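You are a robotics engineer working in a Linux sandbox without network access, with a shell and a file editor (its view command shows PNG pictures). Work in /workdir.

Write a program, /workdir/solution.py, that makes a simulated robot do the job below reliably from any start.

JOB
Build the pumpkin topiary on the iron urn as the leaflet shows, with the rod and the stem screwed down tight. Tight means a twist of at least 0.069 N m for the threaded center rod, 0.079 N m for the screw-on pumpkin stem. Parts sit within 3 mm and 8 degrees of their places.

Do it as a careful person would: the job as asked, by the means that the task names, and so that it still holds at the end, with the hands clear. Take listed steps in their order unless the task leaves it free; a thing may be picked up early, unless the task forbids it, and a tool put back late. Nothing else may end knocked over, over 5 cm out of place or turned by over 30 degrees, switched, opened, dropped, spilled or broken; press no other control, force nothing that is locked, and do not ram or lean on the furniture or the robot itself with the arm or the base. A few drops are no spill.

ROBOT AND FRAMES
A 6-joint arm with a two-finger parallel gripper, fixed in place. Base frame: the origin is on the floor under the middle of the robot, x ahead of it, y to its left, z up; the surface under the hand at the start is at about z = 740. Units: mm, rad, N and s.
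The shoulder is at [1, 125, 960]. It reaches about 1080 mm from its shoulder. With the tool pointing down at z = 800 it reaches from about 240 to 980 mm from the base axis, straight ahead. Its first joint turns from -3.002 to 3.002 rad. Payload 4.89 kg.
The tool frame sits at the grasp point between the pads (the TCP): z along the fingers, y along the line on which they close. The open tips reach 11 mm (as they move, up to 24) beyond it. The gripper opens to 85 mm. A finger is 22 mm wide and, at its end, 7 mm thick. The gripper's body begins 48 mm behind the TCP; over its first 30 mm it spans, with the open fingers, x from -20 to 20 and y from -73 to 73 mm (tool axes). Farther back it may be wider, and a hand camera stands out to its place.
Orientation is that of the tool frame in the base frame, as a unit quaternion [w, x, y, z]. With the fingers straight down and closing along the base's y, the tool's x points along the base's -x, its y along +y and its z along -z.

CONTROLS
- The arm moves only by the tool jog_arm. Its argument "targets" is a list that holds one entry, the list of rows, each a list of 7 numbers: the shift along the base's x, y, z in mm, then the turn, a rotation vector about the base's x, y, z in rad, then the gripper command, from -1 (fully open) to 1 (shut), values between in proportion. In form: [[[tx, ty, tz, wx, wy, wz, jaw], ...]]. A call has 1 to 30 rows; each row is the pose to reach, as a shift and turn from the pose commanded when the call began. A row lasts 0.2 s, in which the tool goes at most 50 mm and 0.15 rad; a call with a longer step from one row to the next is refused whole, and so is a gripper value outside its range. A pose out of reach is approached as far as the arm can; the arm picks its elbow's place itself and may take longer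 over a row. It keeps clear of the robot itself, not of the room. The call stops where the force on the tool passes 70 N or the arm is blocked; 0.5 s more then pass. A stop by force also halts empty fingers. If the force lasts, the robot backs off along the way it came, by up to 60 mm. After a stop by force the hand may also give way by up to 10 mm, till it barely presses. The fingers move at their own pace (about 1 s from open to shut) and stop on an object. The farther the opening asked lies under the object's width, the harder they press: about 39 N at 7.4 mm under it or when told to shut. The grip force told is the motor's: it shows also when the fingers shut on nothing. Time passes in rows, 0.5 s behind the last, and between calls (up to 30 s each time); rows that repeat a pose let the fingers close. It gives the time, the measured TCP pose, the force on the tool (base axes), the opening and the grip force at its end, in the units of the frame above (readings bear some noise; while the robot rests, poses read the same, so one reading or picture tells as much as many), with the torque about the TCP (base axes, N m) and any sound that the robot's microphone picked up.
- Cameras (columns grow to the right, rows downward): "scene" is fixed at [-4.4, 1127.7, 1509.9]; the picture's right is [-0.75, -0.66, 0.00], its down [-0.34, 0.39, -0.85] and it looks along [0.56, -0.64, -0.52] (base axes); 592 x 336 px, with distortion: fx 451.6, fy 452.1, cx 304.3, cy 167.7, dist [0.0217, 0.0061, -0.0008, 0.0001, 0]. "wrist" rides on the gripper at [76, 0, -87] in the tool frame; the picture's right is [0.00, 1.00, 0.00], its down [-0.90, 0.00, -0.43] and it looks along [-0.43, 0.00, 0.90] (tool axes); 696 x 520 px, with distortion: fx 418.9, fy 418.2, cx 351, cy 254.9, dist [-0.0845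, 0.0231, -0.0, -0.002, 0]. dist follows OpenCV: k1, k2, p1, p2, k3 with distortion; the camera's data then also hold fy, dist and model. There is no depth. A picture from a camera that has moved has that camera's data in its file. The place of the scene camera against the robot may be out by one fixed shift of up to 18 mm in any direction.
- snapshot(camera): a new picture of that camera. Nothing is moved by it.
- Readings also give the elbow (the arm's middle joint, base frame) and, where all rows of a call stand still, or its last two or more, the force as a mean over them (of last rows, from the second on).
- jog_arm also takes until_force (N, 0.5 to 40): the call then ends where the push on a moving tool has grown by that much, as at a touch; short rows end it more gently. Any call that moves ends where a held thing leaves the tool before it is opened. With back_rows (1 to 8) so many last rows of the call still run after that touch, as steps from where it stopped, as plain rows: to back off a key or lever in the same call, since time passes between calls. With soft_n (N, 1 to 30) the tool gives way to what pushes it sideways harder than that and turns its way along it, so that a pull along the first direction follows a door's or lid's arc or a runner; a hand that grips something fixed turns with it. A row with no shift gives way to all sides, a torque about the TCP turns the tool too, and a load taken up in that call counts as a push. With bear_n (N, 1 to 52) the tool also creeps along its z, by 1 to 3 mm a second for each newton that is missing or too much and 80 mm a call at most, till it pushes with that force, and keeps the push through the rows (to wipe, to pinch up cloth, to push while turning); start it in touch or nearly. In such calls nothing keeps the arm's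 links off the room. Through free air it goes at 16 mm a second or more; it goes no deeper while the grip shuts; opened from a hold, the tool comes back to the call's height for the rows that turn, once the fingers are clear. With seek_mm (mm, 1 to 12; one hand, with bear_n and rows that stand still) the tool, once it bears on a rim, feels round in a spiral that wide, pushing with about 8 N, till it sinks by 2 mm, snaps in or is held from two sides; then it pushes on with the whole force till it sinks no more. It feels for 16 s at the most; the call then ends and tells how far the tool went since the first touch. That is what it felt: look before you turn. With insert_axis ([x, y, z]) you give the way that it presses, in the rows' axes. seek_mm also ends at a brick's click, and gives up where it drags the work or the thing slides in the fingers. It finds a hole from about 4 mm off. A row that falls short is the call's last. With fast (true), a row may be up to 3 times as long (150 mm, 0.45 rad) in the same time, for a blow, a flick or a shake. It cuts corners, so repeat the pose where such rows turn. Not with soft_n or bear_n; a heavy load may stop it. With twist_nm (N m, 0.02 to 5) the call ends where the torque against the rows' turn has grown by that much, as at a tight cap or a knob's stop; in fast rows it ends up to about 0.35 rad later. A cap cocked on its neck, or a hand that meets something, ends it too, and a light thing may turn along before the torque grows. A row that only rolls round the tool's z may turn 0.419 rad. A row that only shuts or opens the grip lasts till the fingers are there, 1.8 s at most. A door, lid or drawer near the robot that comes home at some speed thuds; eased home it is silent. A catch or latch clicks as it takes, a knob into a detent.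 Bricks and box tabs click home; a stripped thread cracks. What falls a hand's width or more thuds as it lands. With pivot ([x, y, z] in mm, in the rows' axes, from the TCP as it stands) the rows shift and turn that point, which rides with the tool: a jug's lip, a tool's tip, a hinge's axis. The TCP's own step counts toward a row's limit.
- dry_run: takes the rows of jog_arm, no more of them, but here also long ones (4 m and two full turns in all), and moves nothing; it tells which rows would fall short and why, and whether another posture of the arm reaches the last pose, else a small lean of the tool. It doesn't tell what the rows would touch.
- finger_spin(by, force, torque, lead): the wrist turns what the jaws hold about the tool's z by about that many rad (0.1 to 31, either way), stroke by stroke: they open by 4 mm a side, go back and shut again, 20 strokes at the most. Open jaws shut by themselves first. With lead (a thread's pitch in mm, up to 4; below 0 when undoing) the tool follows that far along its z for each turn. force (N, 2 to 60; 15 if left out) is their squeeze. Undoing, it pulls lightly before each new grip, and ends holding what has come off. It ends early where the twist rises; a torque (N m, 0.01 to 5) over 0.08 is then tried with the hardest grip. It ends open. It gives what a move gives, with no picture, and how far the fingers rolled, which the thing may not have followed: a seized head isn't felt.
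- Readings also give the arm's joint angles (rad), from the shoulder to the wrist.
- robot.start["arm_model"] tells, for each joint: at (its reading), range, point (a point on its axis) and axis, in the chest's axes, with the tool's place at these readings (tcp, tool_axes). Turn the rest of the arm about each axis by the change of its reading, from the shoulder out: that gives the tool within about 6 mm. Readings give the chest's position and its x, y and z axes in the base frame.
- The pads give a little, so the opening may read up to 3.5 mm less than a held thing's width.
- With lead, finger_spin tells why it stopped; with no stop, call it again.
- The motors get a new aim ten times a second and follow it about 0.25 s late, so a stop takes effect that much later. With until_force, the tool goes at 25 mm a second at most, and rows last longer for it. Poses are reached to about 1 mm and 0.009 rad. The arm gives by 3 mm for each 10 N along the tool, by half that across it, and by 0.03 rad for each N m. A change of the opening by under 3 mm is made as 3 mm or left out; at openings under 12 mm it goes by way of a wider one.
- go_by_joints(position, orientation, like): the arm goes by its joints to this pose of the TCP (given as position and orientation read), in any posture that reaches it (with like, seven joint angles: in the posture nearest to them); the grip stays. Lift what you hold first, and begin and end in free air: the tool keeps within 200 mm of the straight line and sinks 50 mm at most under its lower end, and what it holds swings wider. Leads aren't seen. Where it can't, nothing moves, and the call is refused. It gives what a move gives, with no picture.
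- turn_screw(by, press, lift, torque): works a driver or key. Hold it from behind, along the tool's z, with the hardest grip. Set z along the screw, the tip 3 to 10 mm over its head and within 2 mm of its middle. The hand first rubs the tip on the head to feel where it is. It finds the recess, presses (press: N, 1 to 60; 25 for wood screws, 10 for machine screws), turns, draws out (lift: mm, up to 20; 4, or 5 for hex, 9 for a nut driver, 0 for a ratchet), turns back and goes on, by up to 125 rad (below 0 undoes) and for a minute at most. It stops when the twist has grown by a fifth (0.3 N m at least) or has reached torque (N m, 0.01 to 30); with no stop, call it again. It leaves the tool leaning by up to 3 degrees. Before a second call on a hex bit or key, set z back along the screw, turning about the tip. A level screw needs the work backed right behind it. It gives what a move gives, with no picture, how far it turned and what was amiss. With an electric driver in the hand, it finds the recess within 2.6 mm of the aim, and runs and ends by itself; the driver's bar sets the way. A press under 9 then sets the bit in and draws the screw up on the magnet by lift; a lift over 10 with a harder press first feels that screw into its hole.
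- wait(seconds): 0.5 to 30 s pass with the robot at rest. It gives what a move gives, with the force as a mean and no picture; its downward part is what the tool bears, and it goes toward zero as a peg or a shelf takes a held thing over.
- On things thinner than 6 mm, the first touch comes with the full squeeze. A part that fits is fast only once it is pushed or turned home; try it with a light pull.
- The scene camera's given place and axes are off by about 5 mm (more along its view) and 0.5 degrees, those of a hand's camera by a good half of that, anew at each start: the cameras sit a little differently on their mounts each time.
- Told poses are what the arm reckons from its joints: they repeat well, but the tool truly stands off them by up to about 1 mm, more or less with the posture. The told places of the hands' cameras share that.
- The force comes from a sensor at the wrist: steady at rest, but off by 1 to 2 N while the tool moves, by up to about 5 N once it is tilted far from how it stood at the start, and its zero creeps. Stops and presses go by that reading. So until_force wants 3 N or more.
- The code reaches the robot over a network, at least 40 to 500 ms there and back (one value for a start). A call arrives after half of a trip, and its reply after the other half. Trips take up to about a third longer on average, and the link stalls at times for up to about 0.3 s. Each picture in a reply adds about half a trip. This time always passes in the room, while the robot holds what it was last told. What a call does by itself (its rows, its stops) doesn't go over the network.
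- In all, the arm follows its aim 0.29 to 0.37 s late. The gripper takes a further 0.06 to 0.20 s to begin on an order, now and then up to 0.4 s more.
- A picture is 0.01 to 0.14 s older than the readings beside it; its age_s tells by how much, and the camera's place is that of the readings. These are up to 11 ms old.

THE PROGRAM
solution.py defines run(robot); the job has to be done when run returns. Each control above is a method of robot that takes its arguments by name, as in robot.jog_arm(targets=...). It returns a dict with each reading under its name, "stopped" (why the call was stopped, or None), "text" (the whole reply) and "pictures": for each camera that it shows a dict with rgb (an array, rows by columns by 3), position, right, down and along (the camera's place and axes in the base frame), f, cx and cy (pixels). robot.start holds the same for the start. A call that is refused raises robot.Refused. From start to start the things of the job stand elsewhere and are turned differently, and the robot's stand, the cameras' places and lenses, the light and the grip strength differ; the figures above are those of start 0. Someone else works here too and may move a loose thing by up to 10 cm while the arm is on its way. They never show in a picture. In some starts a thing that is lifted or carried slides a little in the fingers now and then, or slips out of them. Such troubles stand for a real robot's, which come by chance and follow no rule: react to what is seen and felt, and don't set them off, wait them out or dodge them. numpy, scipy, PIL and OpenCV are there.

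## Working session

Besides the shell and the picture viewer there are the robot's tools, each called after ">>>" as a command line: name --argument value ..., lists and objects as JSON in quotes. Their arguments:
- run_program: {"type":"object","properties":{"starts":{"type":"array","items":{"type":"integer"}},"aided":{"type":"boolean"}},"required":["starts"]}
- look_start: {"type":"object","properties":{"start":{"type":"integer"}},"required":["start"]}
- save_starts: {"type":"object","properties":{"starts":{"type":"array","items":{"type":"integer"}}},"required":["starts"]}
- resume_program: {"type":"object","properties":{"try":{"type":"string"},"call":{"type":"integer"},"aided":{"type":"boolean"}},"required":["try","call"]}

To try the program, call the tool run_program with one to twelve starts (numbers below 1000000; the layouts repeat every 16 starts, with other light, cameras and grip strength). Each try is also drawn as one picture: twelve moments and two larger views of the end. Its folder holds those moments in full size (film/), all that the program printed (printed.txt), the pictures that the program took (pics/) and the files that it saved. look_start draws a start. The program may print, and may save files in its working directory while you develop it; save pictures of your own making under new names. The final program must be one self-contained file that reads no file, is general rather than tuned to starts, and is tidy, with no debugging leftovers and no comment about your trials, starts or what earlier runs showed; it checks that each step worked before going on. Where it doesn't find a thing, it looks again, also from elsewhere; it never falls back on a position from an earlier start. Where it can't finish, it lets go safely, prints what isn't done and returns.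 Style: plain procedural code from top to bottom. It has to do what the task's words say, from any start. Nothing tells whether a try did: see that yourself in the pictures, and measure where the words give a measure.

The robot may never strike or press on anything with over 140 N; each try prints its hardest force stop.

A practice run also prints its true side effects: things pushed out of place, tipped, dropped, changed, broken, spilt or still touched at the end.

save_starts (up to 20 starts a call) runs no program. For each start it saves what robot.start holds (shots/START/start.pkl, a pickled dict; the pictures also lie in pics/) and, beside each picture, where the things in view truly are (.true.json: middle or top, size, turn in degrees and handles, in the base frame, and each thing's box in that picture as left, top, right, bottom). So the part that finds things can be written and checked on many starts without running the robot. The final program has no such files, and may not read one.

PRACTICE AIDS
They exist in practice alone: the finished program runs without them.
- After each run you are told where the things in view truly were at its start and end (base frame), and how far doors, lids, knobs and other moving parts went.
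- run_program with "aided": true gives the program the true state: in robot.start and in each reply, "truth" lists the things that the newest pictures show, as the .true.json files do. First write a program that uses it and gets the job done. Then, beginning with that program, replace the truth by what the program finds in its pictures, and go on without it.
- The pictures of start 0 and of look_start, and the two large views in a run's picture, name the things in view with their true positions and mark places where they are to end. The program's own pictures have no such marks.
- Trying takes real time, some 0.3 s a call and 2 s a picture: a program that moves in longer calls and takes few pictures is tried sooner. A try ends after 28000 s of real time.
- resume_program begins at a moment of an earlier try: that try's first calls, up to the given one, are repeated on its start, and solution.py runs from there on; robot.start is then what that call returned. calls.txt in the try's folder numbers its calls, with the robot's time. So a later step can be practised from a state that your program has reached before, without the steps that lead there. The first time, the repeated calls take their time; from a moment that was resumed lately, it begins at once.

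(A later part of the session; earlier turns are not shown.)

```bash
cd /workdir; ls runs/002_start3 runs/002_start3/pics; cut -c1-260 runs/002_start3/calls.txt | tail -22; head -c 1500 runs/002_start3/printed.txt
```

```text
runs/002_start3:
calls.txt
film
film.png
pics
printed.txt
solution.py

runs/002_start3/pics:
000_scene.json
000_scene.png
000_wrist.json
000_wrist.png
003_wrist.json
003_wrist.png
005_wrist.json
005_wrist.png
008_wrist.json
008_wrist.png
010_wrist.json
010_wrist.png
013_wrist.json
013_wrist.png
015_wrist.json
015_wrist.png
017_wrist.json
017_wrist.png
020_wrist.json
020_wrist.png
026_wrist.json
026_wrist.png
031_wrist.json
031_wrist.png
036_wrist.json
036_wrist.png
041_wrist.json
041_wrist.png
046_wrist.json
046_wrist.png
051_wrist.json
051_wrist.png
056_wrist.json
056_wrist.png
061_wrist.json
061_wrist.png
30 36.3 s snapshot
31 38.0 s jog_arm
32 40.4 s jog_arm
33 41.9 s jog_arm
34 42.1 s snapshot
35 43.8 s jog_arm
36 45.5 s jog_arm
37 47.1 s jog_arm
38 47.3 s snapshot
39 49.0 s jog_arm
40 50.9 s jog_arm
41 52.7 s jog_arm
42 52.9 s snapshot
43 54.7 s jog_arm
44 58.5 s jog_arm
45 60.3 s jog_arm
46 60.4 s snapshot
47 62.3 s jog_arm
48 64.3 s jog_arm
49 65.5 s jog_arm
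50 65.6 s snapshot
51 67.3 s jog_arm
[{'name': 'cast iron urn', 'centre': [511.0, 432.0, 780.0], 'size': [92.0, 92.0, 80.0], 'yaw': -122.0, 'tilt': 0, 'foot_top_z': [740.0, 820.0]}, {'name': 'large orange stacking pumpkin', 'centre': [622.0, 570.0, 762.0], 'size': [58.0, 58.0, 44.0], 'yaw': -142.0, 'tilt': 0, 'foot_top_z': [740.0, 784.0]}, {'name': 'green leaf collar', 'centre': [637.0, 172.0, 744.0], 'size': [58.0, 58.0, 9.0], 'yaw': 16.0, 'tilt': 0, 'foot_top_z': [740.0, 749.0]}, {'name': 'medium white stacking pumpkin', 'centre': [548.0, 270.0, 759.0], 'size': [50.0, 50.0, 38.0], 'yaw': -80.0, 'tilt': 0, 'foot_top_z': [740.0, 778.0]}, {'name': 'red leaf collar', 'centre': [833.0, 620.0, 744.0], 'size': [52.0, 52.0, 9.0], 'yaw': 35.0, 'tilt': 0, 'foot_top_z': [740.0, 749.0]}, {'name': 'small blue stacking pumpkin', 'centre': [673.0, 387.0, 756.0], 'size': [42.0, 42.0, 32.0], 'yaw': -108.0, 'tilt': 0, 'foot_top_z': [740.0, 772.0]}, {'name': 'threaded center rod', 'centre': [689.0, 266.0, 815.0], 'size': [12.0, 12.0, 141.0], 'yaw': -97.0, 'tilt': 0, 'foot_top_z': [745.0, 886.0]}, {'name': 'screw-on pumpkin stem', 'centre': [531.0, 165.0, 750.0], 'size': [25.0, 25.0, 32.0], 'yaw': -61.0, 'tilt': 98, 'foot_top_z': [733.0, 767.0]}, {'name': 'rod holder', 'centre': [689.0, 266.0, 757.0], 'size': [60.0, 60.0, 35.0], 'yaw': -97.0, 'tilt': 0, 'foot_top_z': [740.0, 775.0]}, {'name': 'topiary leaflet', 'centre': [925.0, 275.0, 873.0], 'size': [420.0, 193.0, 265.0], 'yaw': -97.0, 'tilt': 0, 'foot_top_z': [740.0, 1005.0]}]
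```

View /workdir/runs/002_start3/film.png

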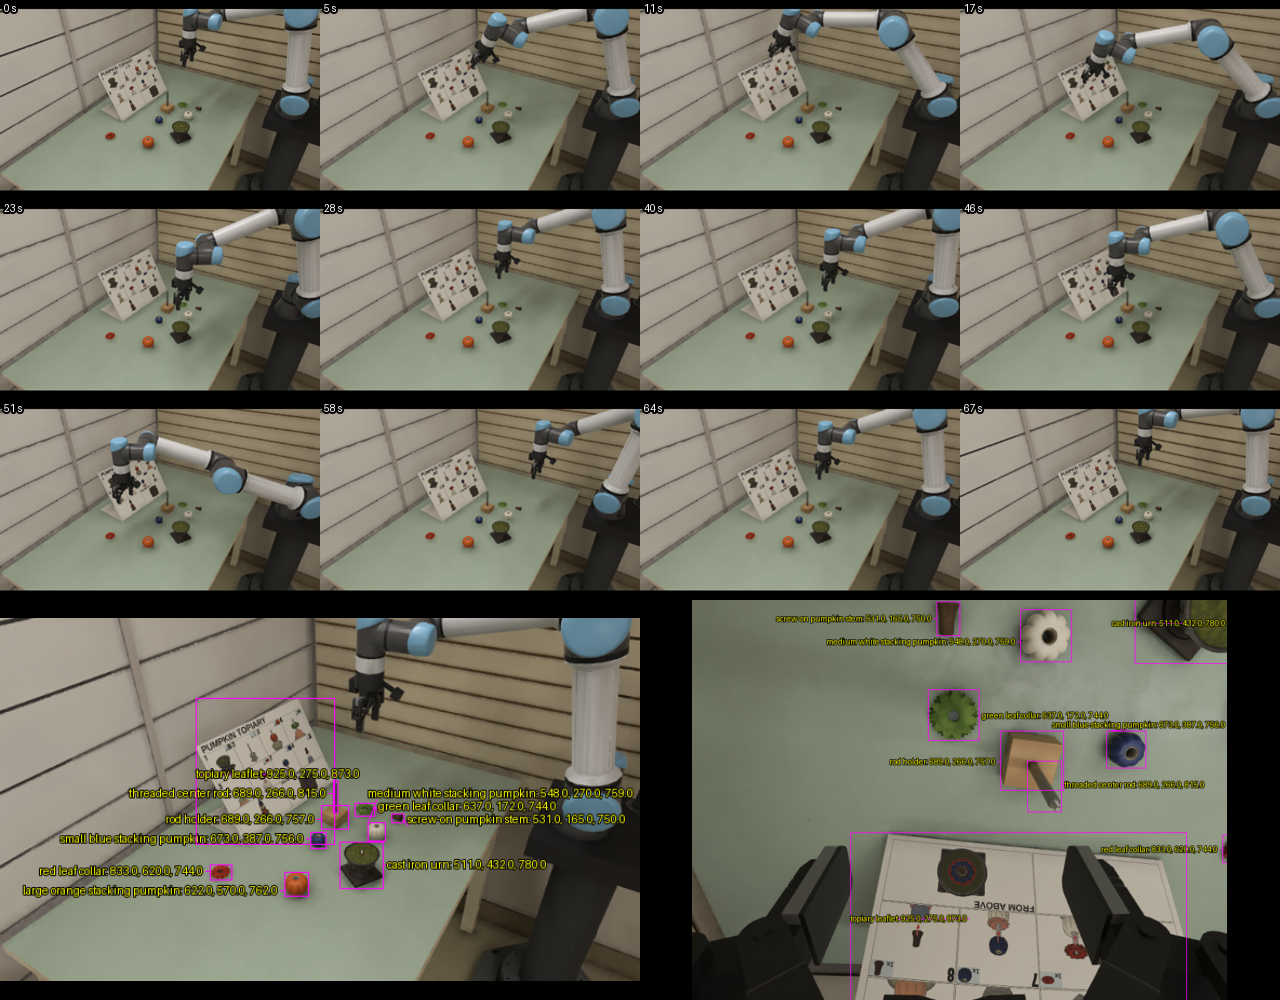

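```bash
cd /workdir; cat > mont.py <<'EOF'
import sys,cv2,numpy as np,glob
def mont(out,files,cols=2,scale=1.0,rot=False,crop=None,gain=1.0):
    ims=[]
    for f in files:
        a=cv2.imread(f) if isinstance(f,str) else f
        if crop: a=a[crop[1]:crop[3],crop[0]:crop[2]]
        if rot: a=a[::-1,::-1]
        a=np.clip(a.astype(float)*gain,0,255).astype(np.uint8)
        a=cv2.resize(a,None,fx=scale,fy=scale,interpolation=cv2.INTER_CUBIC if scale>1 else cv2.INTER_AREA)
        if isinstance(f,str): cv2.putText(a,f.split('/')[-1][:-4],(3,14),0,0.45,(0,255,255),1)
        ims.append(a)
    h=max(i.shape[0] for i in ims);w=max(i.shape[1] for i in ims)
    ims=[cv2.copyMakeBorder(i,0,h-i.shape[0],0,w-i.shape[1],0) for i in ims]
    while len(ims)%cols: ims.append(np.zeros_like(ims[0]))
    cv2.imwrite(out,np.vstack([np.hstack(ims[i:i+cols]) for i in range(0,len(ims),cols)]))
EOF
python3 -c "
from mont import *
d='runs/002_start3/pics/'
mont('v/a.png',[d+f'{i:03d}_wrist.png' for i in (3,5,8,10)],rot=True,gain=1.4)
mont('v/b.png',[d+f'{i:03d}_wrist.png' for i in (13,15,17,20)],rot=True,gain=1.4)
mont('v/c.png',[d+f'{i:03d}_wrist.png' for i in (26,31,36,41,46,56)],gain=1.4)
"
```

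```text
(no output)
```

View /workdir/v/a.png

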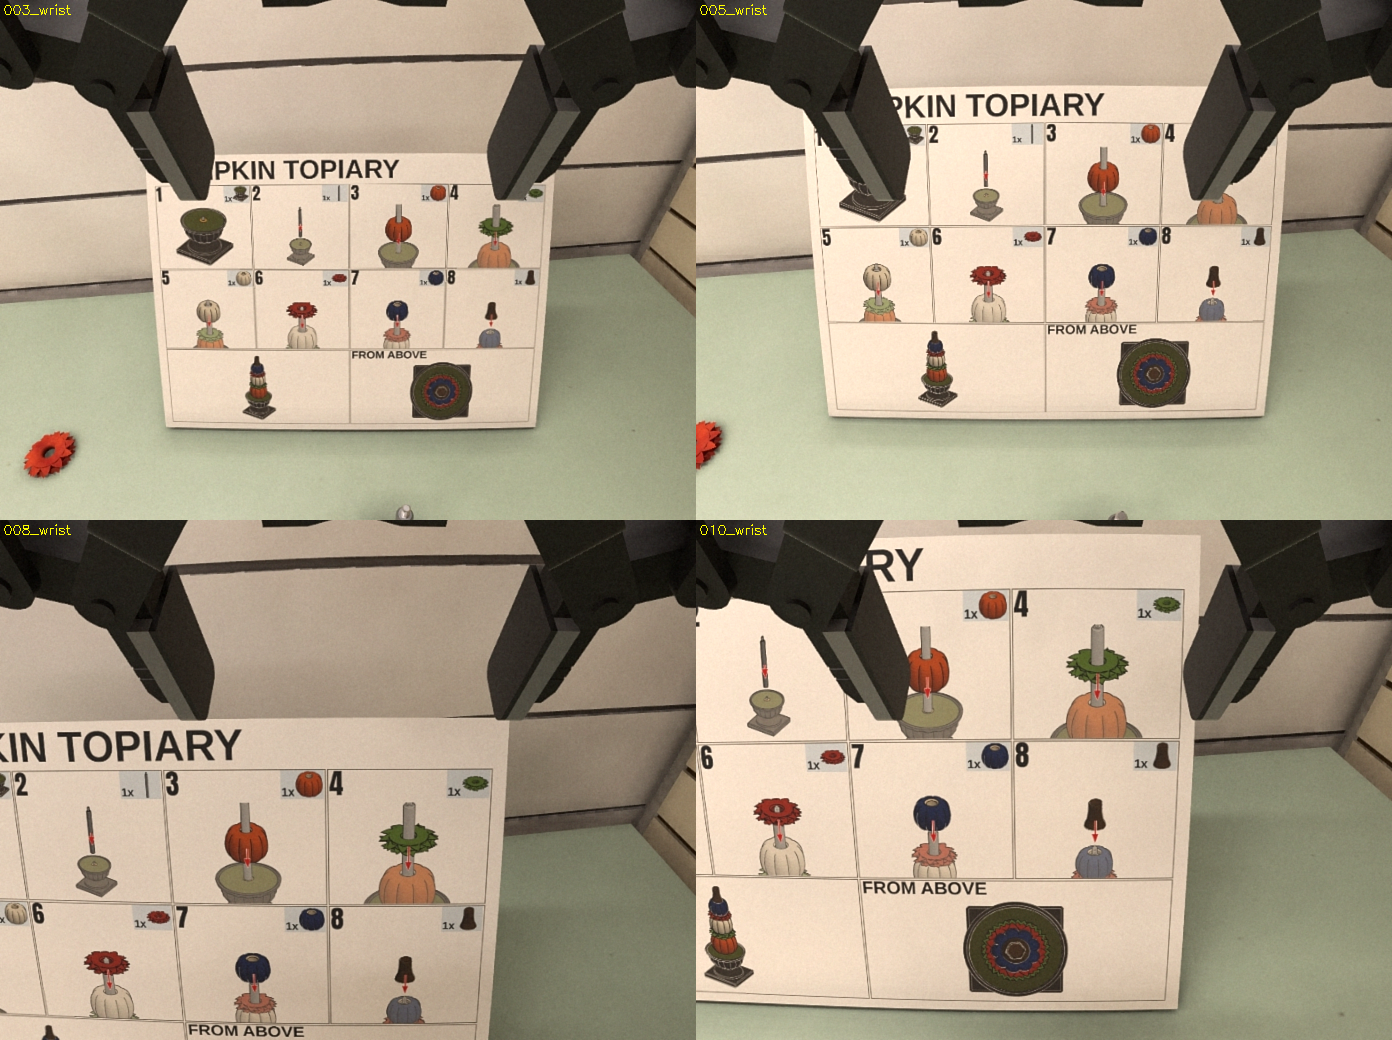

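View /workdir/v/c.png

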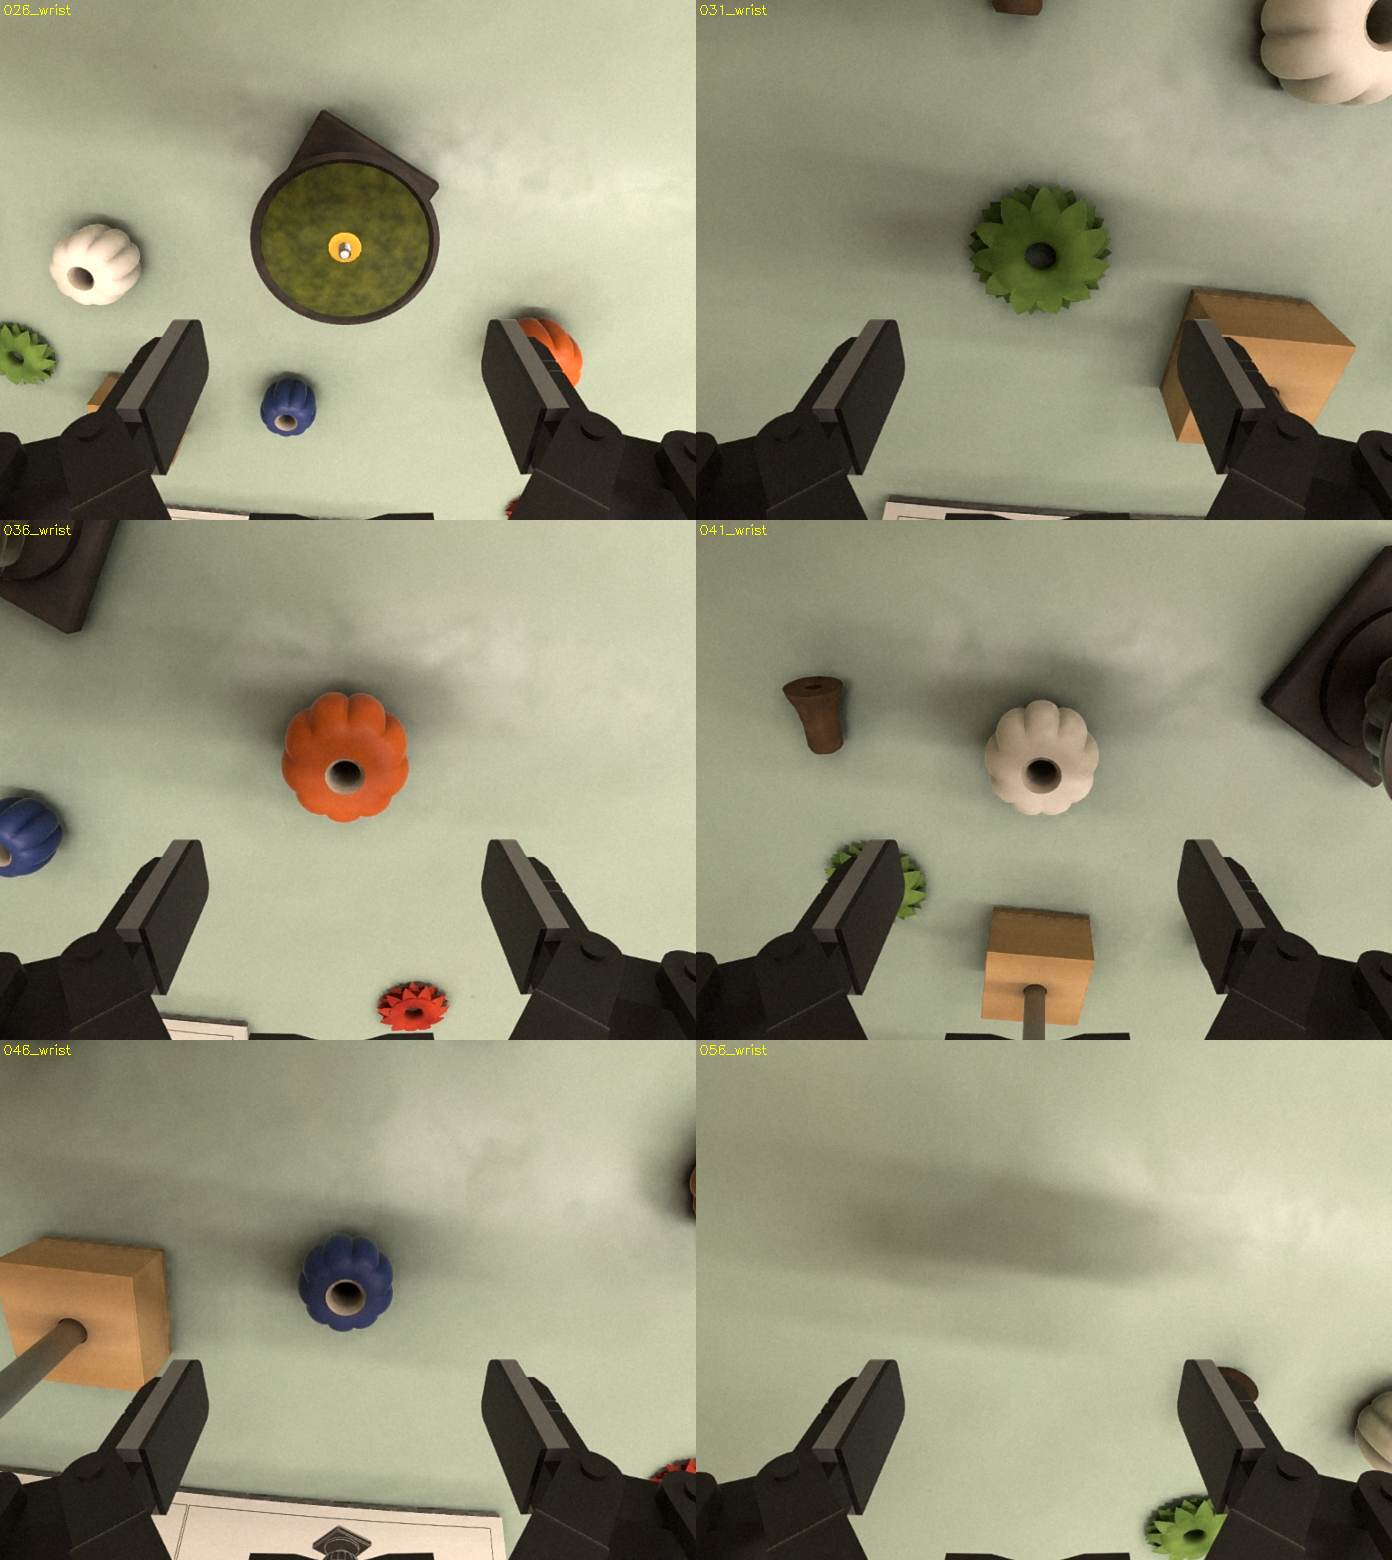

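```bash
cd /workdir; cat > lib0.py <<'EOF'
import numpy as np, cv2, pickle, json
from scipy.spatial.transform import Rotation as Rot
def R_of(r):
    w,x,y,z=r['orientation']; return Rot.from_quat([x,y,z,w]).as_matrix()
class A: pass
S=A()
def init(robot):
    S.robot=robot; S.r=robot.start; S.p=np.array(S.r['position'],float); S.R=R_of(S.r); S.jaw=-1.0; S.n=0
def move(p,R=None,jaw=None,step=45,hold=1,**kw):
    R=S.R if R is None else R
    jaw=S.jaw if jaw is None else jaw
    p=np.array(p,float)
    while True:
        d=p-S.p; w=Rot.from_matrix(R@S.R.T).as_rotvec()
        n=max(1,int(np.ceil(max(np.linalg.norm(d)/step,np.linalg.norm(w)/0.14))))
        m=min(n,30-hold)
        rows=[[*(d*(i+1)/n),*(w*(i+1)/n),jaw] for i in range(m)]
        rows+= [rows[-1]]*hold
        S.r=S.robot.jog_arm(targets=[[[float(x) for x in r] for r in rows]],**kw)
        S.p=S.p+d*m/n; S.R=Rot.from_rotvec(w*m/n).as_matrix()@S.R; S.jaw=jaw
        if S.r['stopped'] or np.linalg.norm(S.p-S.r['position'])>4:
            print('stopped/short',S.r['text']); S.p=np.array(S.r['position']); S.R=R_of(S.r); break
        if m==n: break
    return S.r
def down(yaw,tilt=0.0):
    R0=np.array([[-1,0,0],[0,1,0],[0,0,-1.]])
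    return Rot.from_euler('z',yaw).as_matrix()@Rot.from_euler('y',-tilt).as_matrix()@R0
def look(target,dist,R):
    cam=np.array([76,0,-87.]); al=np.array([-0.43,0,0.903])
    return np.array(target)-R@(cam+al*dist)
def snap(c='wrist',name=None):
    r=S.robot.snapshot(camera=c)
    p=r['pictures'][c]; S.n+=1
    name=name or f's{S.n:02d}'
    pickle.dump((p,{k:v for k,v in S.r.items() if k!='pictures'},r.get('truth')),open(name+'.pkl','wb'))
    return r
EOF
cp lib0.py solution.py; cat >> solution.py <<'EOF'
def run(robot):
    init(robot)
    sc=robot.start['pictures']['scene']
    c=sc['position']+sc['along']*420
    print(c)
    yaw=np.arctan2(sc['right'][1],sc['right'][0])+np.pi
    print(yaw)
    move(c+[0,0,-90],down(yaw)); snap('scene','h1')
    move(S.p,down(yaw-np.pi/2)); snap('scene','h2')
    move(S.p,down(yaw+np.pi/2)); snap('scene','h3')
    a=sc['along']; z=sc['down']; y=-a; x=np.cross(y,z)
    R=np.array([x,y,z]).T
    if (R[:,0]@down(yaw)[:,0])<0: R=np.array([-x,-y,z]).T
    move(S.p,down(yaw)); move(c+z*100,R); snap('scene','h4')
    for j in (0,0.5,1):
        move(S.p,jaw=j,hold=6); print(j,S.r['opening'],S.r['finger_force']); snap('scene',f'h5_{j}'); snap('wrist',f'w5_{j}')
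    move([500,200,1050],down(0),jaw=-1)
    urn=np.array([731,350,815.]); rod=np.array([713,92,880.]); stem=np.array([853,320,750.])
    R=down(0.3,0.8); move(look(urn,150,R)+[0,0,80],R); move(look(urn,150,R),R); snap('wrist','urn_side'); move(S.p+[-30,0,100])
    R=down(0.0,1.1); move(look(rod,150,R)+[0,0,80],R); move(look(rod,150,R),R); snap('wrist','rod_side'); move(S.p+[-30,0,100])
    R=down(0.0,0.0); move(look(rod,140,R)+[0,0,50],R); move(look(rod,140,R),R); snap('wrist','rod_top'); move(S.p+[-30,0,100])
    R=down(0.0,0.0); move(look(urn,140,R)+[0,0,120],R); move(look(urn,140,R),R); snap('wrist','urn_top'); move(S.p+[-30,0,100])
EOF
```

```text
(no output)
```

>>> run_program --starts '[6]'

```text
start 6: the program ran to its end; ended at 50 s after 35 calls; force stops 0; side effects: none; picture: runs/003_start6/film.png
truly, at the start (base frame, mm): cast iron urn middle [731.0, 350.0, 780.0], turned -70.0 degrees; large orange stacking pumpkin middle [838.0, 493.0, 762.0], turned -175.0 degrees; green leaf collar middle [802.0, -8.0, 744.0], turned 21.0 degrees; medium white stacking pumpkin middle [617.0, 219.0, 759.0], turned 131.0 degrees; red leaf collar middle [743.0, 499.0, 744.0], turned -34.0 degrees; small blue stacking pumpkin middle [653.0, 472.0, 756.0], turned 163.0 degrees; threaded center rod middle [713.0, 92.0, 815.0], turned -111.0 degrees; screw-on pumpkin stem middle [853.0, 320.0, 750.0], turned 21.0 degrees; rod holder middle [713.0, 92.0, 757.0], turned -111.0 degrees
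truly, at the end (base frame, mm): cast iron urn middle [731.0, 350.0, 780.0], turned -70.0 degrees; large orange stacking pumpkin middle [838.0, 493.0, 762.0], turned -175.0 degrees; medium white stacking pumpkin middle [617.0, 219.0, 759.0], turned 131.0 degrees; red leaf collar middle [743.0, 499.0, 744.0], turned -34.0 degrees; small blue stacking pumpkin middle [653.0, 472.0, 756.0], turned 163.0 degrees; threaded center rod middle [713.0, 92.0, 815.0], turned -111.0 degrees; screw-on pumpkin stem middle [853.0, 320.0, 750.0], turned 21.0 degrees; topiary leaflet middle [995.0, 268.0, 873.0], turned -90.0 degrees; rod holder middle [713.0, 92.0, 757.0], turned -111.0 degrees
[ 581.216  451.48  1239.95 ]
0.45461346147610504
0 42.8 0.0
0.5 20.9 0.1
1 0.0 25.5
```

```bash
cd /workdir; ls runs/003_start6; python3 -c "
from mont import *
import pickle
d='runs/003_start6/'
L=lambda n: pickle.load(open(d+n+'.pkl','rb'))[0]['rgb'][:,:,::-1]
mont('v/a.png',[L(n)[0:336,150:450] for n in ('h1','h2','h3','h4','h5_0.5','h5_1')],cols=3,gain=2.0,scale=1.6)
mont('v/b.png',[L(n)[150:380,230:470] for n in ('urn_side','rod_side','rod_top','urn_top')],cols=4,gain=1.5,scale=1.6)
"
```

```text
calls.txt
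film
film.png
h1.pkl
h2.pkl
h3.pkl
h4.pkl
h5_0.5.pkl
h5_0.pkl
h5_1.pkl
pics
printed.txt
rod_side.pkl
rod_top.pkl
solution.py
urn_side.pkl
urn_top.pkl
w5_0.5.pkl
w5_0.pkl
w5_1.pkl
```

View /workdir/v/a.png

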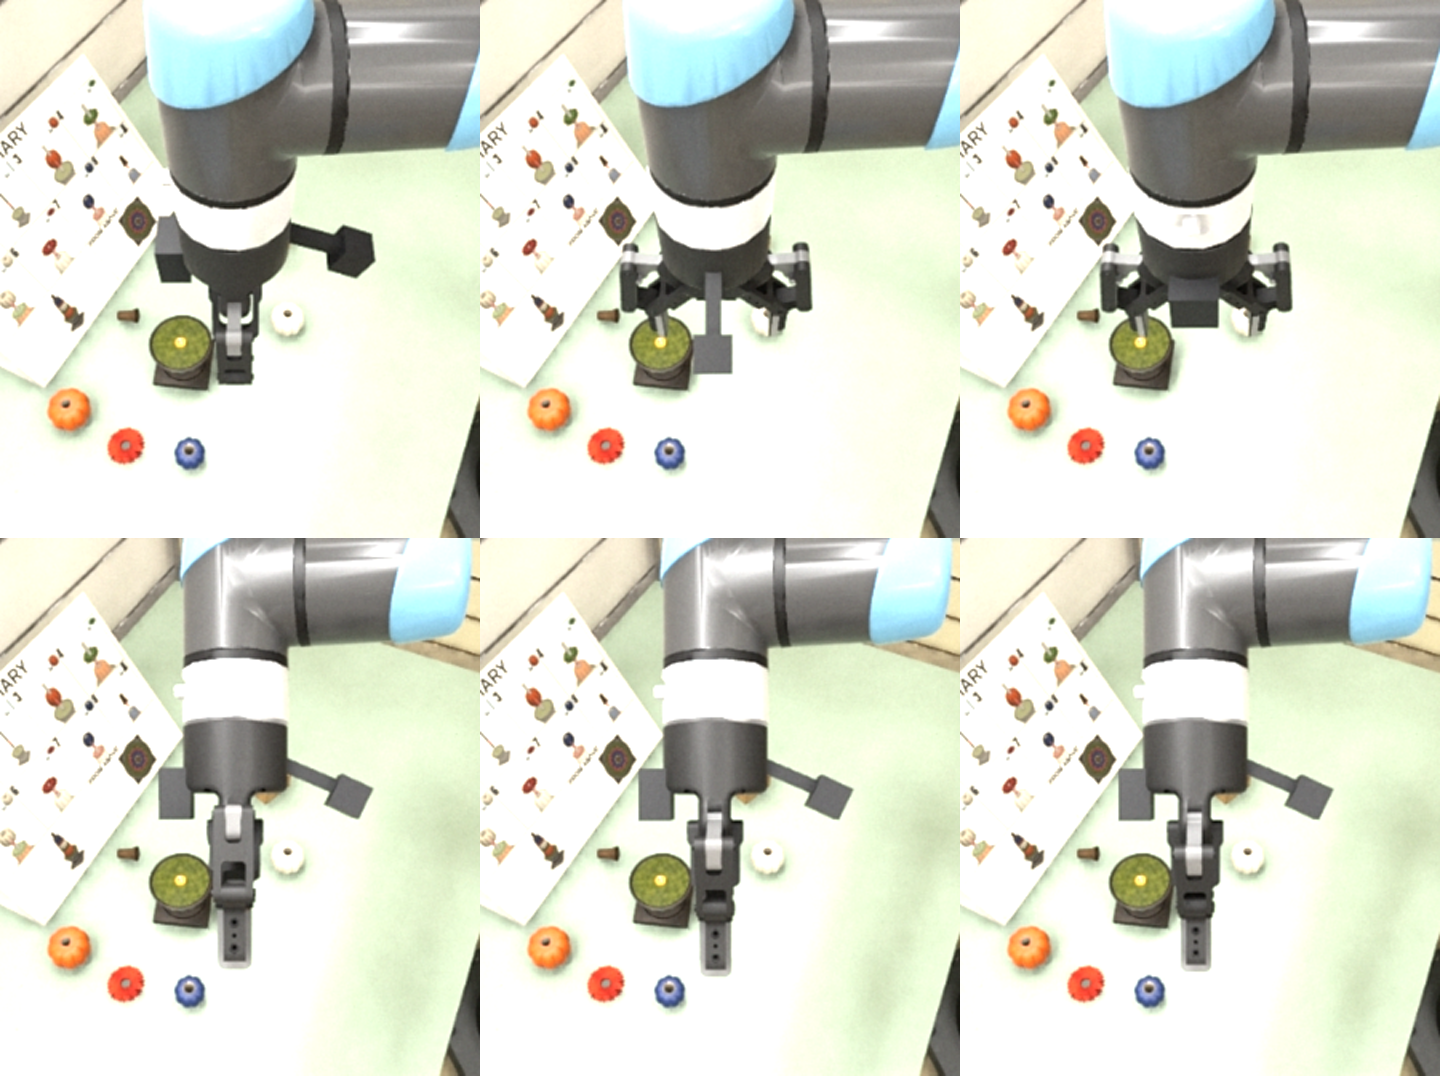

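View /workdir/v/b.png

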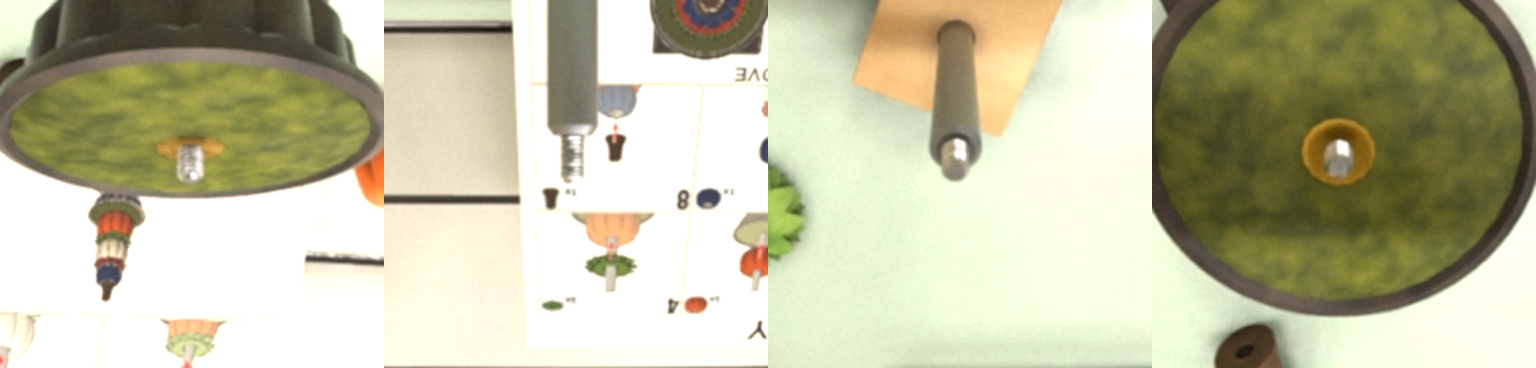

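```bash
cd /workdir; cat > kin0.py <<'EOF'
import numpy as np,pickle,json
def load(s):
    d=pickle.load(open(f'shots/{s}/start.pkl','rb')); T={}
    for c in ('scene','wrist'):
        for t in json.load(open(f'shots/{s}/pics/000_{c}.true.json'))['things']: T[t['name']]=t
    return d,T
if __name__=='__main__':
  for s in range(16):
    d,T=load(s); m=d['arm_model']; P=np.array(m['point']); A=np.array(m['axis']); n=A[1]
    pl=lambda v: np.linalg.norm(v-n*(v@n))
    tcp=np.array(m['tcp']); z=A[6]
    r={k.split()[0][:5]+k.split()[1][:3]:int(np.hypot(t['centre'][0]-60,t['centre'][1])) for k,t in T.items()}
    print(s,d['chest position'],P[0],*np.round([pl(P[3]-P[1]),pl(P[4]-P[3]),(P[5]-P[0])@n,-(P[6]-P[5])@A[5],(tcp-P[5])@z],1),np.round(np.array(d['position'])-tcp-d['chest position'],1))
    print('    ',r)
EOF
python3 kin0.py
```

```text
0 [-0.1, -0.1, 960.0] [60.  0.  0.] 425.0 392.0 134.0 100.0 242.0 [0.1 0.1 0.2]
     {'castiro': 710, 'largeora': 857, 'greenlea': 655, 'mediuwhi': 797, 'redlea': 905, 'smallblu': 913, 'threacen': 705, 'screwpum': 563}
1 [-0.0, 0.1, 960.0] [60.  0.  0.] 425.0 391.9 134.0 100.0 242.0 [ 0.1 -0.1  0.1]
     {'castiro': 774, 'largeora': 1030, 'greenlea': 860, 'mediuwhi': 795, 'redlea': 591, 'smallblu': 907, 'threacen': 719, 'screwpum': 732}
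2 [0.1, 0.1, 959.9] [60.  0.  0.] 425.0 391.9 134.0 100.0 242.0 [-0.1 -0.2  0.1]
     {'castiro': 733, 'largeora': 877, 'greenlea': 679, 'mediuwhi': 871, 'redlea': 576, 'smallblu': 625, 'threacen': 770, 'screwpum': 601}
3 [-0.1, 0.1, 960.0] [60.  0.  0.] 425.0 392.0 134.0 100.0 242.1 [0.1 0.  0. ]
     {'castiro': 624, 'largeora': 800, 'greenlea': 602, 'mediuwhi': 557, 'redlea': 990, 'smallblu': 724, 'threacen': 682, 'screwpum': 499, 'rodhol': 682, 'topialea': 907}
4 [0.1, 0.0, 959.9] [60.  0.  0.] 425.0 392.0 134.0 100.0 242.0 [0.  0.2 0.1]
     {'castiro': 532, 'largeora': 803, 'greenlea': 614, 'mediuwhi': 753, 'redlea': 691, 'smallblu': 720, 'threacen': 704, 'screwpum': 556}
5 [0.1, -0.0, 959.9] [60.  0.  0.] 425.0 391.9 134.0 100.0 242.0 [-0.1  0.1  0.2]
     {'castiro': 836, 'largeora': 841, 'greenlea': 736, 'mediuwhi': 654, 'redlea': 611, 'smallblu': 720, 'threacen': 826, 'screwpum': 914}
6 [-0.0, -0.1, 960.0] [60.  0.  0.] 425.0 391.9 134.0 100.0 242.0 [0.  0.1 0.1]
     {'castiro': 756, 'largeora': 921, 'greenlea': 742, 'mediuwhi': 598, 'redlea': 845, 'smallblu': 757, 'threacen': 659, 'screwpum': 855, 'rodhol': 659}
7 [0.1, 0.0, 960.0] [60.  0.  0.] 425.0 392.0 134.0 100.0 242.0 [-0.2  0.  -0.1]
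     {'castiro': 618, 'largeora': 823, 'greenlea': 692, 'mediuwhi': 951, 'redlea': 914, 'smallblu': 881, 'threacen': 766, 'screwpum': 906, 'rodhol': 766}
8 [-0.2, 0.2, 960.0] [60.  0.  0.] 425.0 392.0 134.0 100.1 242.0 [ 0.1 -0.1  0. ]
     {'castiro': 568, 'largeora': 1037, 'greenlea': 467, 'mediuwhi': 658, 'redlea': 917, 'smallblu': 662, 'threacen': 835, 'screwpum': 777, 'rodhol': 835}
9 [-0.1, 0.0, 960.0] [60.  0.  0.] 425.0 391.9 134.0 100.0 242.1 [0.1 0.1 0.1]
     {'castiro': 885, 'largeora': 1023, 'greenlea': 755, 'mediuwhi': 935, 'redlea': 827, 'smallblu': 686, 'threacen': 857, 'screwpum': 657}
10 [-0.0, -0.1, 960.0] [60.  0.  0.] 425.0 392.0 134.0 100.1 242.0 [-0.1  0.   0.1]
     {'castiro': 836, 'largeora': 942, 'greenlea': 550, 'mediuwhi': 656, 'redlea': 663, 'smallblu': 838, 'threacen': 686, 'screwpum': 477, 'rodhol': 686}
11 [0.0, -0.0, 960.0] [60.  0.  0.] 425.0 392.1 134.0 100.0 242.0 [0. 0. 0.]
     {'castiro': 759, 'largeora': 812, 'greenlea': 645, 'mediuwhi': 661, 'redlea': 787, 'smallblu': 896, 'threacen': 759, 'screwpum': 850}
12 [0.0, 0.1, 960.0] [60.  0.  0.] 425.0 392.0 134.0 100.1 242.1 [ 0.  -0.1  0.1]
     {'castiro': 801, 'largeora': 962, 'greenlea': 550, 'mediuwhi': 828, 'redlea': 746, 'smallblu': 939, 'threacen': 773, 'screwpum': 688, 'rodhol': 773}
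13 [-0.1, 0.1, 960.1] [60.  0.  0.] 425.0 392.0 133.9 100.0 242.1 [ 0.  -0.3  0. ]
     {'castiro': 756, 'largeora': 815, 'greenlea': 602, 'mediuwhi': 802, 'redlea': 981, 'smallblu': 865, 'threacen': 730, 'screwpum': 646}
14 [-0.0, -0.1, 960.0] [60.  0.  0.] 425.0 392.0 134.0 99.9 242.1 [ 0. -0. -0.]
     {'castiro': 779, 'largeora': 850, 'greenlea': 589, 'mediuwhi': 713, 'redlea': 927, 'smallblu': 692, 'threacen': 775, 'screwpum': 631}
15 [0.0, -0.1, 960.0] [60.  0.  0.] 425.0 392.0 134.0 100.0 242.0 [ 0.  -0.   0.1]
     {'castiro': 797, 'largeora': 899, 'greenlea': 737, 'mediuwhi': 656, 'redlea': 669, 'smallblu': 854, 'threacen': 744, 'screwpum': 630, 'rodhol': 744}
```

```bash
cd /workdir; cat >> lib0.py <<'EOF'
def show(tag,r=None):
    r=r or S.r
    R=R_of(r)
    print(tag,'t',r['t'],'p',r['position'],'F',r['contact_force'],'T',r['ft_torque'],'op',r['opening'],r['finger_force'],'q6',r['joint angles'][6],'|',r['stopped'])
    known=('t:','position','orientation','contact_force','ft_torque','opening','finger_force','joint angles','elbow','joints allow','chest')
    ex=[l for l in r['text'].split('\n') if not l.startswith(known)]
    if ex: print('     ',ex)
def sync():
    S.p=np.array(S.r['position']); S.R=R_of(S.r)
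def rows(rs,**kw):
    S.r=S.robot.jog_arm(targets=[[[float(x) for x in r] for r in rs]],**kw); sync(); S.jaw=rs[-1][6]; return S.r
def truth(*names):
    r=S.robot.snapshot(camera='scene')
    for t in r['truth']:
        if any(n in t['name'] for n in names): print('      truth',t['name'],t['centre'],t['yaw'],t['tilt'],t['foot_top_z'])
def jawof(w): return 1-2*w/85.2
EOF
cp lib0.py solution.py; cat >> solution.py <<'EOF'
def run(robot):
    init(robot)
    urn=np.array([511,432,820.]); rod=np.array([689,266,860.])
    R=down(0.3)
    move(rod+[0,0,80],R,jaw=jawof(40)); move(rod); show('at rod')
    move(S.p,jaw=1,hold=5); show('grip'); snap('wrist','rod_held0')
    move(S.p+[0,0,100],step=25); show('lift'); snap('wrist','rod_held1'); truth('rod')
    move(urn+[0,0,125]); show('over'); snap('wrist','rod_held2'); truth('rod','urn')
    rows([[0,0,-1.5*(i+1),0,0,0,1] for i in range(20)],until_force=4); show('touch'); snap('wrist','rod_touch'); truth('rod','urn')
    S.r=robot.wait(seconds=0.5); show('wait')
    for k in range(5):
        rows([[0,0,0,0,0,-0.2*(i+1),1] for i in range(3)],bear_n=5,twist_nm=0.1); show('turn')
    truth('rod','urn')
    for k in range(6):
        S.r=robot.finger_spin(by=6.28,lead=1.0,torque=0.1); show('spin'); truth('rod','urn')
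    snap('wrist','rod_end')
EOF
```

```text
(no output)
```

>>> run_program --starts '[3]' --aided true

```text
start 3: the program ran to its end; ended at 200 s after 33 calls; force stops 0; side effects: none; picture: runs/004_start3/film.png
truly, at the start (base frame, mm): cast iron urn middle [511.0, 432.0, 780.0], turned -122.0 degrees; large orange stacking pumpkin middle [622.0, 570.0, 762.0], turned -142.0 degrees; green leaf collar middle [637.0, 172.0, 744.0], turned 16.0 degrees; medium white stacking pumpkin middle [548.0, 270.0, 759.0], turned -80.0 degrees; red leaf collar middle [833.0, 620.0, 744.0], turned 35.0 degrees; small blue stacking pumpkin middle [673.0, 387.0, 756.0], turned -108.0 degrees; threaded center rod middle [689.0, 266.0, 815.0], turned -97.0 degrees; screw-on pumpkin stem middle [531.0, 165.0, 750.0], turned -61.0 degrees; rod holder middle [689.0, 266.0, 757.0], turned -97.0 degrees; topiary leaflet middle [925.0, 275.0, 873.0], turned -97.0 degrees
truly, at the end (base frame, mm): cast iron urn middle [511.0, 432.0, 780.0], turned -122.0 degrees; large orange stacking pumpkin middle [622.0, 570.0, 762.0], turned -142.0 degrees; green leaf collar middle [637.0, 172.0, 744.0], turned 16.0 degrees; medium white stacking pumpkin middle [548.0, 270.0, 759.0], turned -80.0 degrees; red leaf collar middle [833.0, 620.0, 744.0], turned 35.0 degrees; small blue stacking pumpkin middle [673.0, 387.0, 756.0], turned -108.0 degrees; threaded center rod middle [511.0, 432.0, 882.0], turned -86.0 degrees; screw-on pumpkin stem middle [531.0, 165.0, 750.0], turned -61.0 degrees; rod holder middle [689.0, 266.0, 757.0], turned -97.0 degrees; topiary leaflet middle [925.0, 275.0, 873.0], turned -97.0 degrees
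] F [0.4, 0.4, 0.2] T [-0.06, 0.05, 0.01] op 18.4 0.0 q6 -0.082 | None
      ['mean force: [0.37, 0.25, 0.07]', 'fingers rolled: 6.283', 'strokes: 4']
      truth cast iron urn [511.0, 432.0, 780.0] -122.0 0 [740.0, 820.0]
      truth threaded center rod [511.0, 432.0, 887.0] 102.0 0 [817.0, 957.0]
      truth rod holder [689.0, 266.0, 757.0] -97.0 0 [740.0, 775.0]
spin t 88.1 p [510.4, 430.8, 931.7] F [0.0, -0.1, -0.1] T [0.01, -0.02, 0.0] op 18.4 0.1 q6 -0.082 | None
      ['mean force: [-0.07, -0.1, 0.08]', 'fingers rolled: 6.283', 'strokes: 4']
      truth cast iron urn [511.0, 432.0, 780.0] -122.0 0 [740.0, 820.0]
      truth threaded center rod [511.0, 432.0, 886.0] 102.0 0 [816.0, 956.0]
      truth rod holder [689.0, 266.0, 757.0] -97.0 0 [740.0, 775.0]
spin t 117.0 p [510.3, 430.7, 930.5] F [0.5, 0.0, 0.0] T [-0.02, 0.05, 0.0] op 18.4 0.0 q6 -0.084 | None
      ['mean force: [0.45, -0.13, 0.03]', 'fingers rolled: 6.283', 'strokes: 4']
      truth cast iron urn [511.0, 432.0, 780.0] -122.0 0 [740.0, 820.0]
      truth threaded center rod [511.0, 432.0, 885.0] 102.0 0 [815.0, 955.0]
      truth rod holder [689.0, 266.0, 757.0] -97.0 0 [740.0, 775.0]
spin t 146.2 p [510.4, 430.7, 929.6] F [-0.2, 0.0, 0.1] T [0.0, -0.05, 0.0] op 18.4 0.1 q6 -0.084 | None
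      ['mean force: [-0.17, -0.1, 0.11]', 'fingers rolled: 6.283', 'strokes: 4']
      truth cast iron urn [511.0, 432.0, 780.0] -122.0 0 [740.0, 820.0]
      truth threaded center rod [511.0, 432.0, 884.0] 101.0 0 [814.0, 954.0]
      truth rod holder [689.0, 266.0, 757.0] -97.0 0 [740.0, 775.0]
spin t 174.7 p [511.1, 431.2, 928.1] F [0.2, -0.1, -0.2] T [-0.01, 0.0, -0.01] op 18.4 0.1 q6 -0.084 | None
      ['mean force: [0.29, -0.11, -0.26]', 'fingers rolled: 6.283', 'strokes: 4']
      truth cast iron urn [511.0, 432.0, 780.0] -122.0 0 [740.0, 820.0]
      truth threaded center rod [511.0, 432.0, 883.0] 100.0 0 [813.0, 953.0]
      truth rod holder [689.0, 266.0, 757.0] -97.0 0 [740.0, 775.0]
spin t 199.6 p [510.1, 430.7, 927.7] F [-0.1, 0.1, 0.0] T [-0.04, -0.04, 0.0] op 18.4 0.0 q6 0.117 | the twist at the wrist rose to the torque asked for
      ['mean force: [-0.13, 0.09, 0.06]', 'fingers rolled: 3.194', 'strokes: 4', 'stopped: the twist at the wrist rose to the torque asked for']
      truth cast iron urn [511.0, 432.0, 780.0] -122.0 0 [740.0, 820.0]
      truth threaded center rod [511.0, 432.0, 882.0] -86.0 0 [812.0, 953.0]
      truth rod holder [689.0, 266.0, 757.0] -97.0 0 [740.0, 775.0]
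```

```bash
cd /workdir; head -42 runs/004_start3/printed.txt | grep -v holder | cut -c1-260; python3 -c "
from mont import *
import pickle
d='runs/004_start3/'
L=lambda n: pickle.load(open(d+n+'.pkl','rb'))[0]['rgb'][:,:,::-1]
mont('v/a.png',[L(n)[120:520,200:500] for n in ('rod_held0','rod_held1','rod_held2','rod_touch','rod_end')],cols=5,gain=1.5,scale=1.2)
"
```

```text
at rod t 3.1 p [689.4, 266.0, 859.9] F [0.4, -0.2, 0.2] T [0.01, 0.04, 0.01] op 40.3 0.0 q6 -0.096 | None
grip t 5.6 p [689.4, 265.9, 860.0] F [0.4, -0.2, 0.2] T [0.01, 0.05, 0.01] op 12.1 35.5 q6 -0.096 | None
      ['mean force: [0.36, -0.12, 0.19]']
lift t 7.7 p [689.0, 266.0, 960.5] F [0.0, -0.1, -0.8] T [0.02, -0.01, -0.01] op 12.1 36.0 q6 -0.096 | None
      truth threaded center rod [689.0, 266.0, 915.0] -97.0 0 [845.0, 986.0]
over t 10.5 p [510.7, 432.1, 944.8] F [0.7, -0.2, -0.6] T [0.02, 0.07, 0.0] op 12.1 35.7 q6 0.248 | None
      truth cast iron urn [511.0, 432.0, 780.0] -122.0 0 [740.0, 820.0]
      truth threaded center rod [510.0, 432.0, 900.0] -97.0 0 [830.0, 971.0]
touch t 13.7 p [510.9, 431.3, 933.2] F [1.7, -2.3, 0.2] T [-0.04, -0.01, 0.01] op 12.1 36.0 q6 0.25 | stopped in row 10: the force on the tool changed by as much as was asked; the commanded pose now lies on the row's line, as far along as the tool got
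      ["stopped in row 10: the force on the tool changed by as much as was asked; the commanded pose now lies on the row's line, as far along as the tool got"]
      truth cast iron urn [511.0, 432.0, 780.0] -122.0 0 [740.0, 820.0]
      truth threaded center rod [511.0, 432.0, 888.0] -97.0 0 [818.0, 959.0]
wait t 15.4 p [510.9, 431.3, 933.2] F [1.8, -2.4, 0.4] T [-0.03, -0.01, 0.01] op 12.1 35.5 q6 0.25 | None
      ['mean force: [1.78, -2.5, 0.33]']
turn t 16.8 p [510.9, 431.2, 933.1] F [0.9, -3.6, 4.4] T [-0.04, 0.01, 0.02] op 12.1 35.6 q6 0.846 | None
turn t 18.1 p [511.0, 431.2, 933.1] F [-0.7, -4.7, 4.6] T [-0.07, 0.11, 0.02] op 12.1 36.3 q6 1.449 | None
turn t 19.5 p [510.8, 431.1, 932.9] F [0.4, -3.5, 4.5] T [-0.07, -0.03, 0.01] op 12.1 35.4 q6 2.049 | None
turn t 20.9 p [510.7, 431.1, 932.9] F [-1.3, -4.8, 4.6] T [-0.04, 0.06, 0.02] op 12.1 35.5 q6 2.649 | None
turn t 22.3 p [510.8, 431.1, 932.8] F [-3.0, -3.4, 4.7] T [0.0, 0.02, 0.01] op 12.1 35.9 q6 3.065 | None
      ['out of reach, approached as far as the arm can: row 3 (row 3: joint 6 at its end (1 is at the shoulder); short by 0.0 mm and 0.175 rad)']
      truth cast iron urn [511.0, 432.0, 780.0] -122.0 0 [740.0, 820.0]
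      truth threaded center rod [511.0, 432.0, 888.0] 101.0 0 [818.0, 958.0]
spin t 59.4 p [510.9, 431.1, 932.2] F [0.4, 0.4, 0.2] T [-0.06, 0.05, 0.01] op 18.4 0.0 q6 -0.082 | None
      ['mean force: [0.37, 0.25, 0.07]', 'fingers rolled: 6.283', 'strokes: 4']
      truth cast iron urn [511.0, 432.0, 780.0] -122.0 0 [740.0, 820.0]
      truth threaded center rod [511.0, 432.0, 887.0] 102.0 0 [817.0, 957.0]
spin t 88.1 p [510.4, 430.8, 931.7] F [0.0, -0.1, -0.1] T [0.01, -0.02, 0.0] op 18.4 0.1 q6 -0.082 | None
      ['mean force: [-0.07, -0.1, 0.08]', 'fingers rolled: 6.283', 'strokes: 4']
      truth cast iron urn [511.0, 432.0, 780.0] -122.0 0 [740.0, 820.0]
      truth threaded center rod [511.0, 432.0, 886.0] 102.0 0 [816.0, 956.0]
spin t 117.0 p [510.3, 430.7, 930.5] F [0.5, 0.0, 0.0] T [-0.02, 0.05, 0.0] op 18.4 0.0 q6 -0.084 | None
      ['mean force: [0.45, -0.13, 0.03]', 'fingers rolled: 6.283', 'strokes: 4']
      truth cast iron urn [511.0, 432.0, 780.0] -122.0 0 [740.0, 820.0]
      truth threaded center rod [511.0, 432.0, 885.0] 102.0 0 [815.0, 955.0]
spin t 146.2 p [510.4, 430.7, 929.6] F [-0.2, 0.0, 0.1] T [0.0, -0.05, 0.0] op 18.4 0.1 q6 -0.084 | None
```

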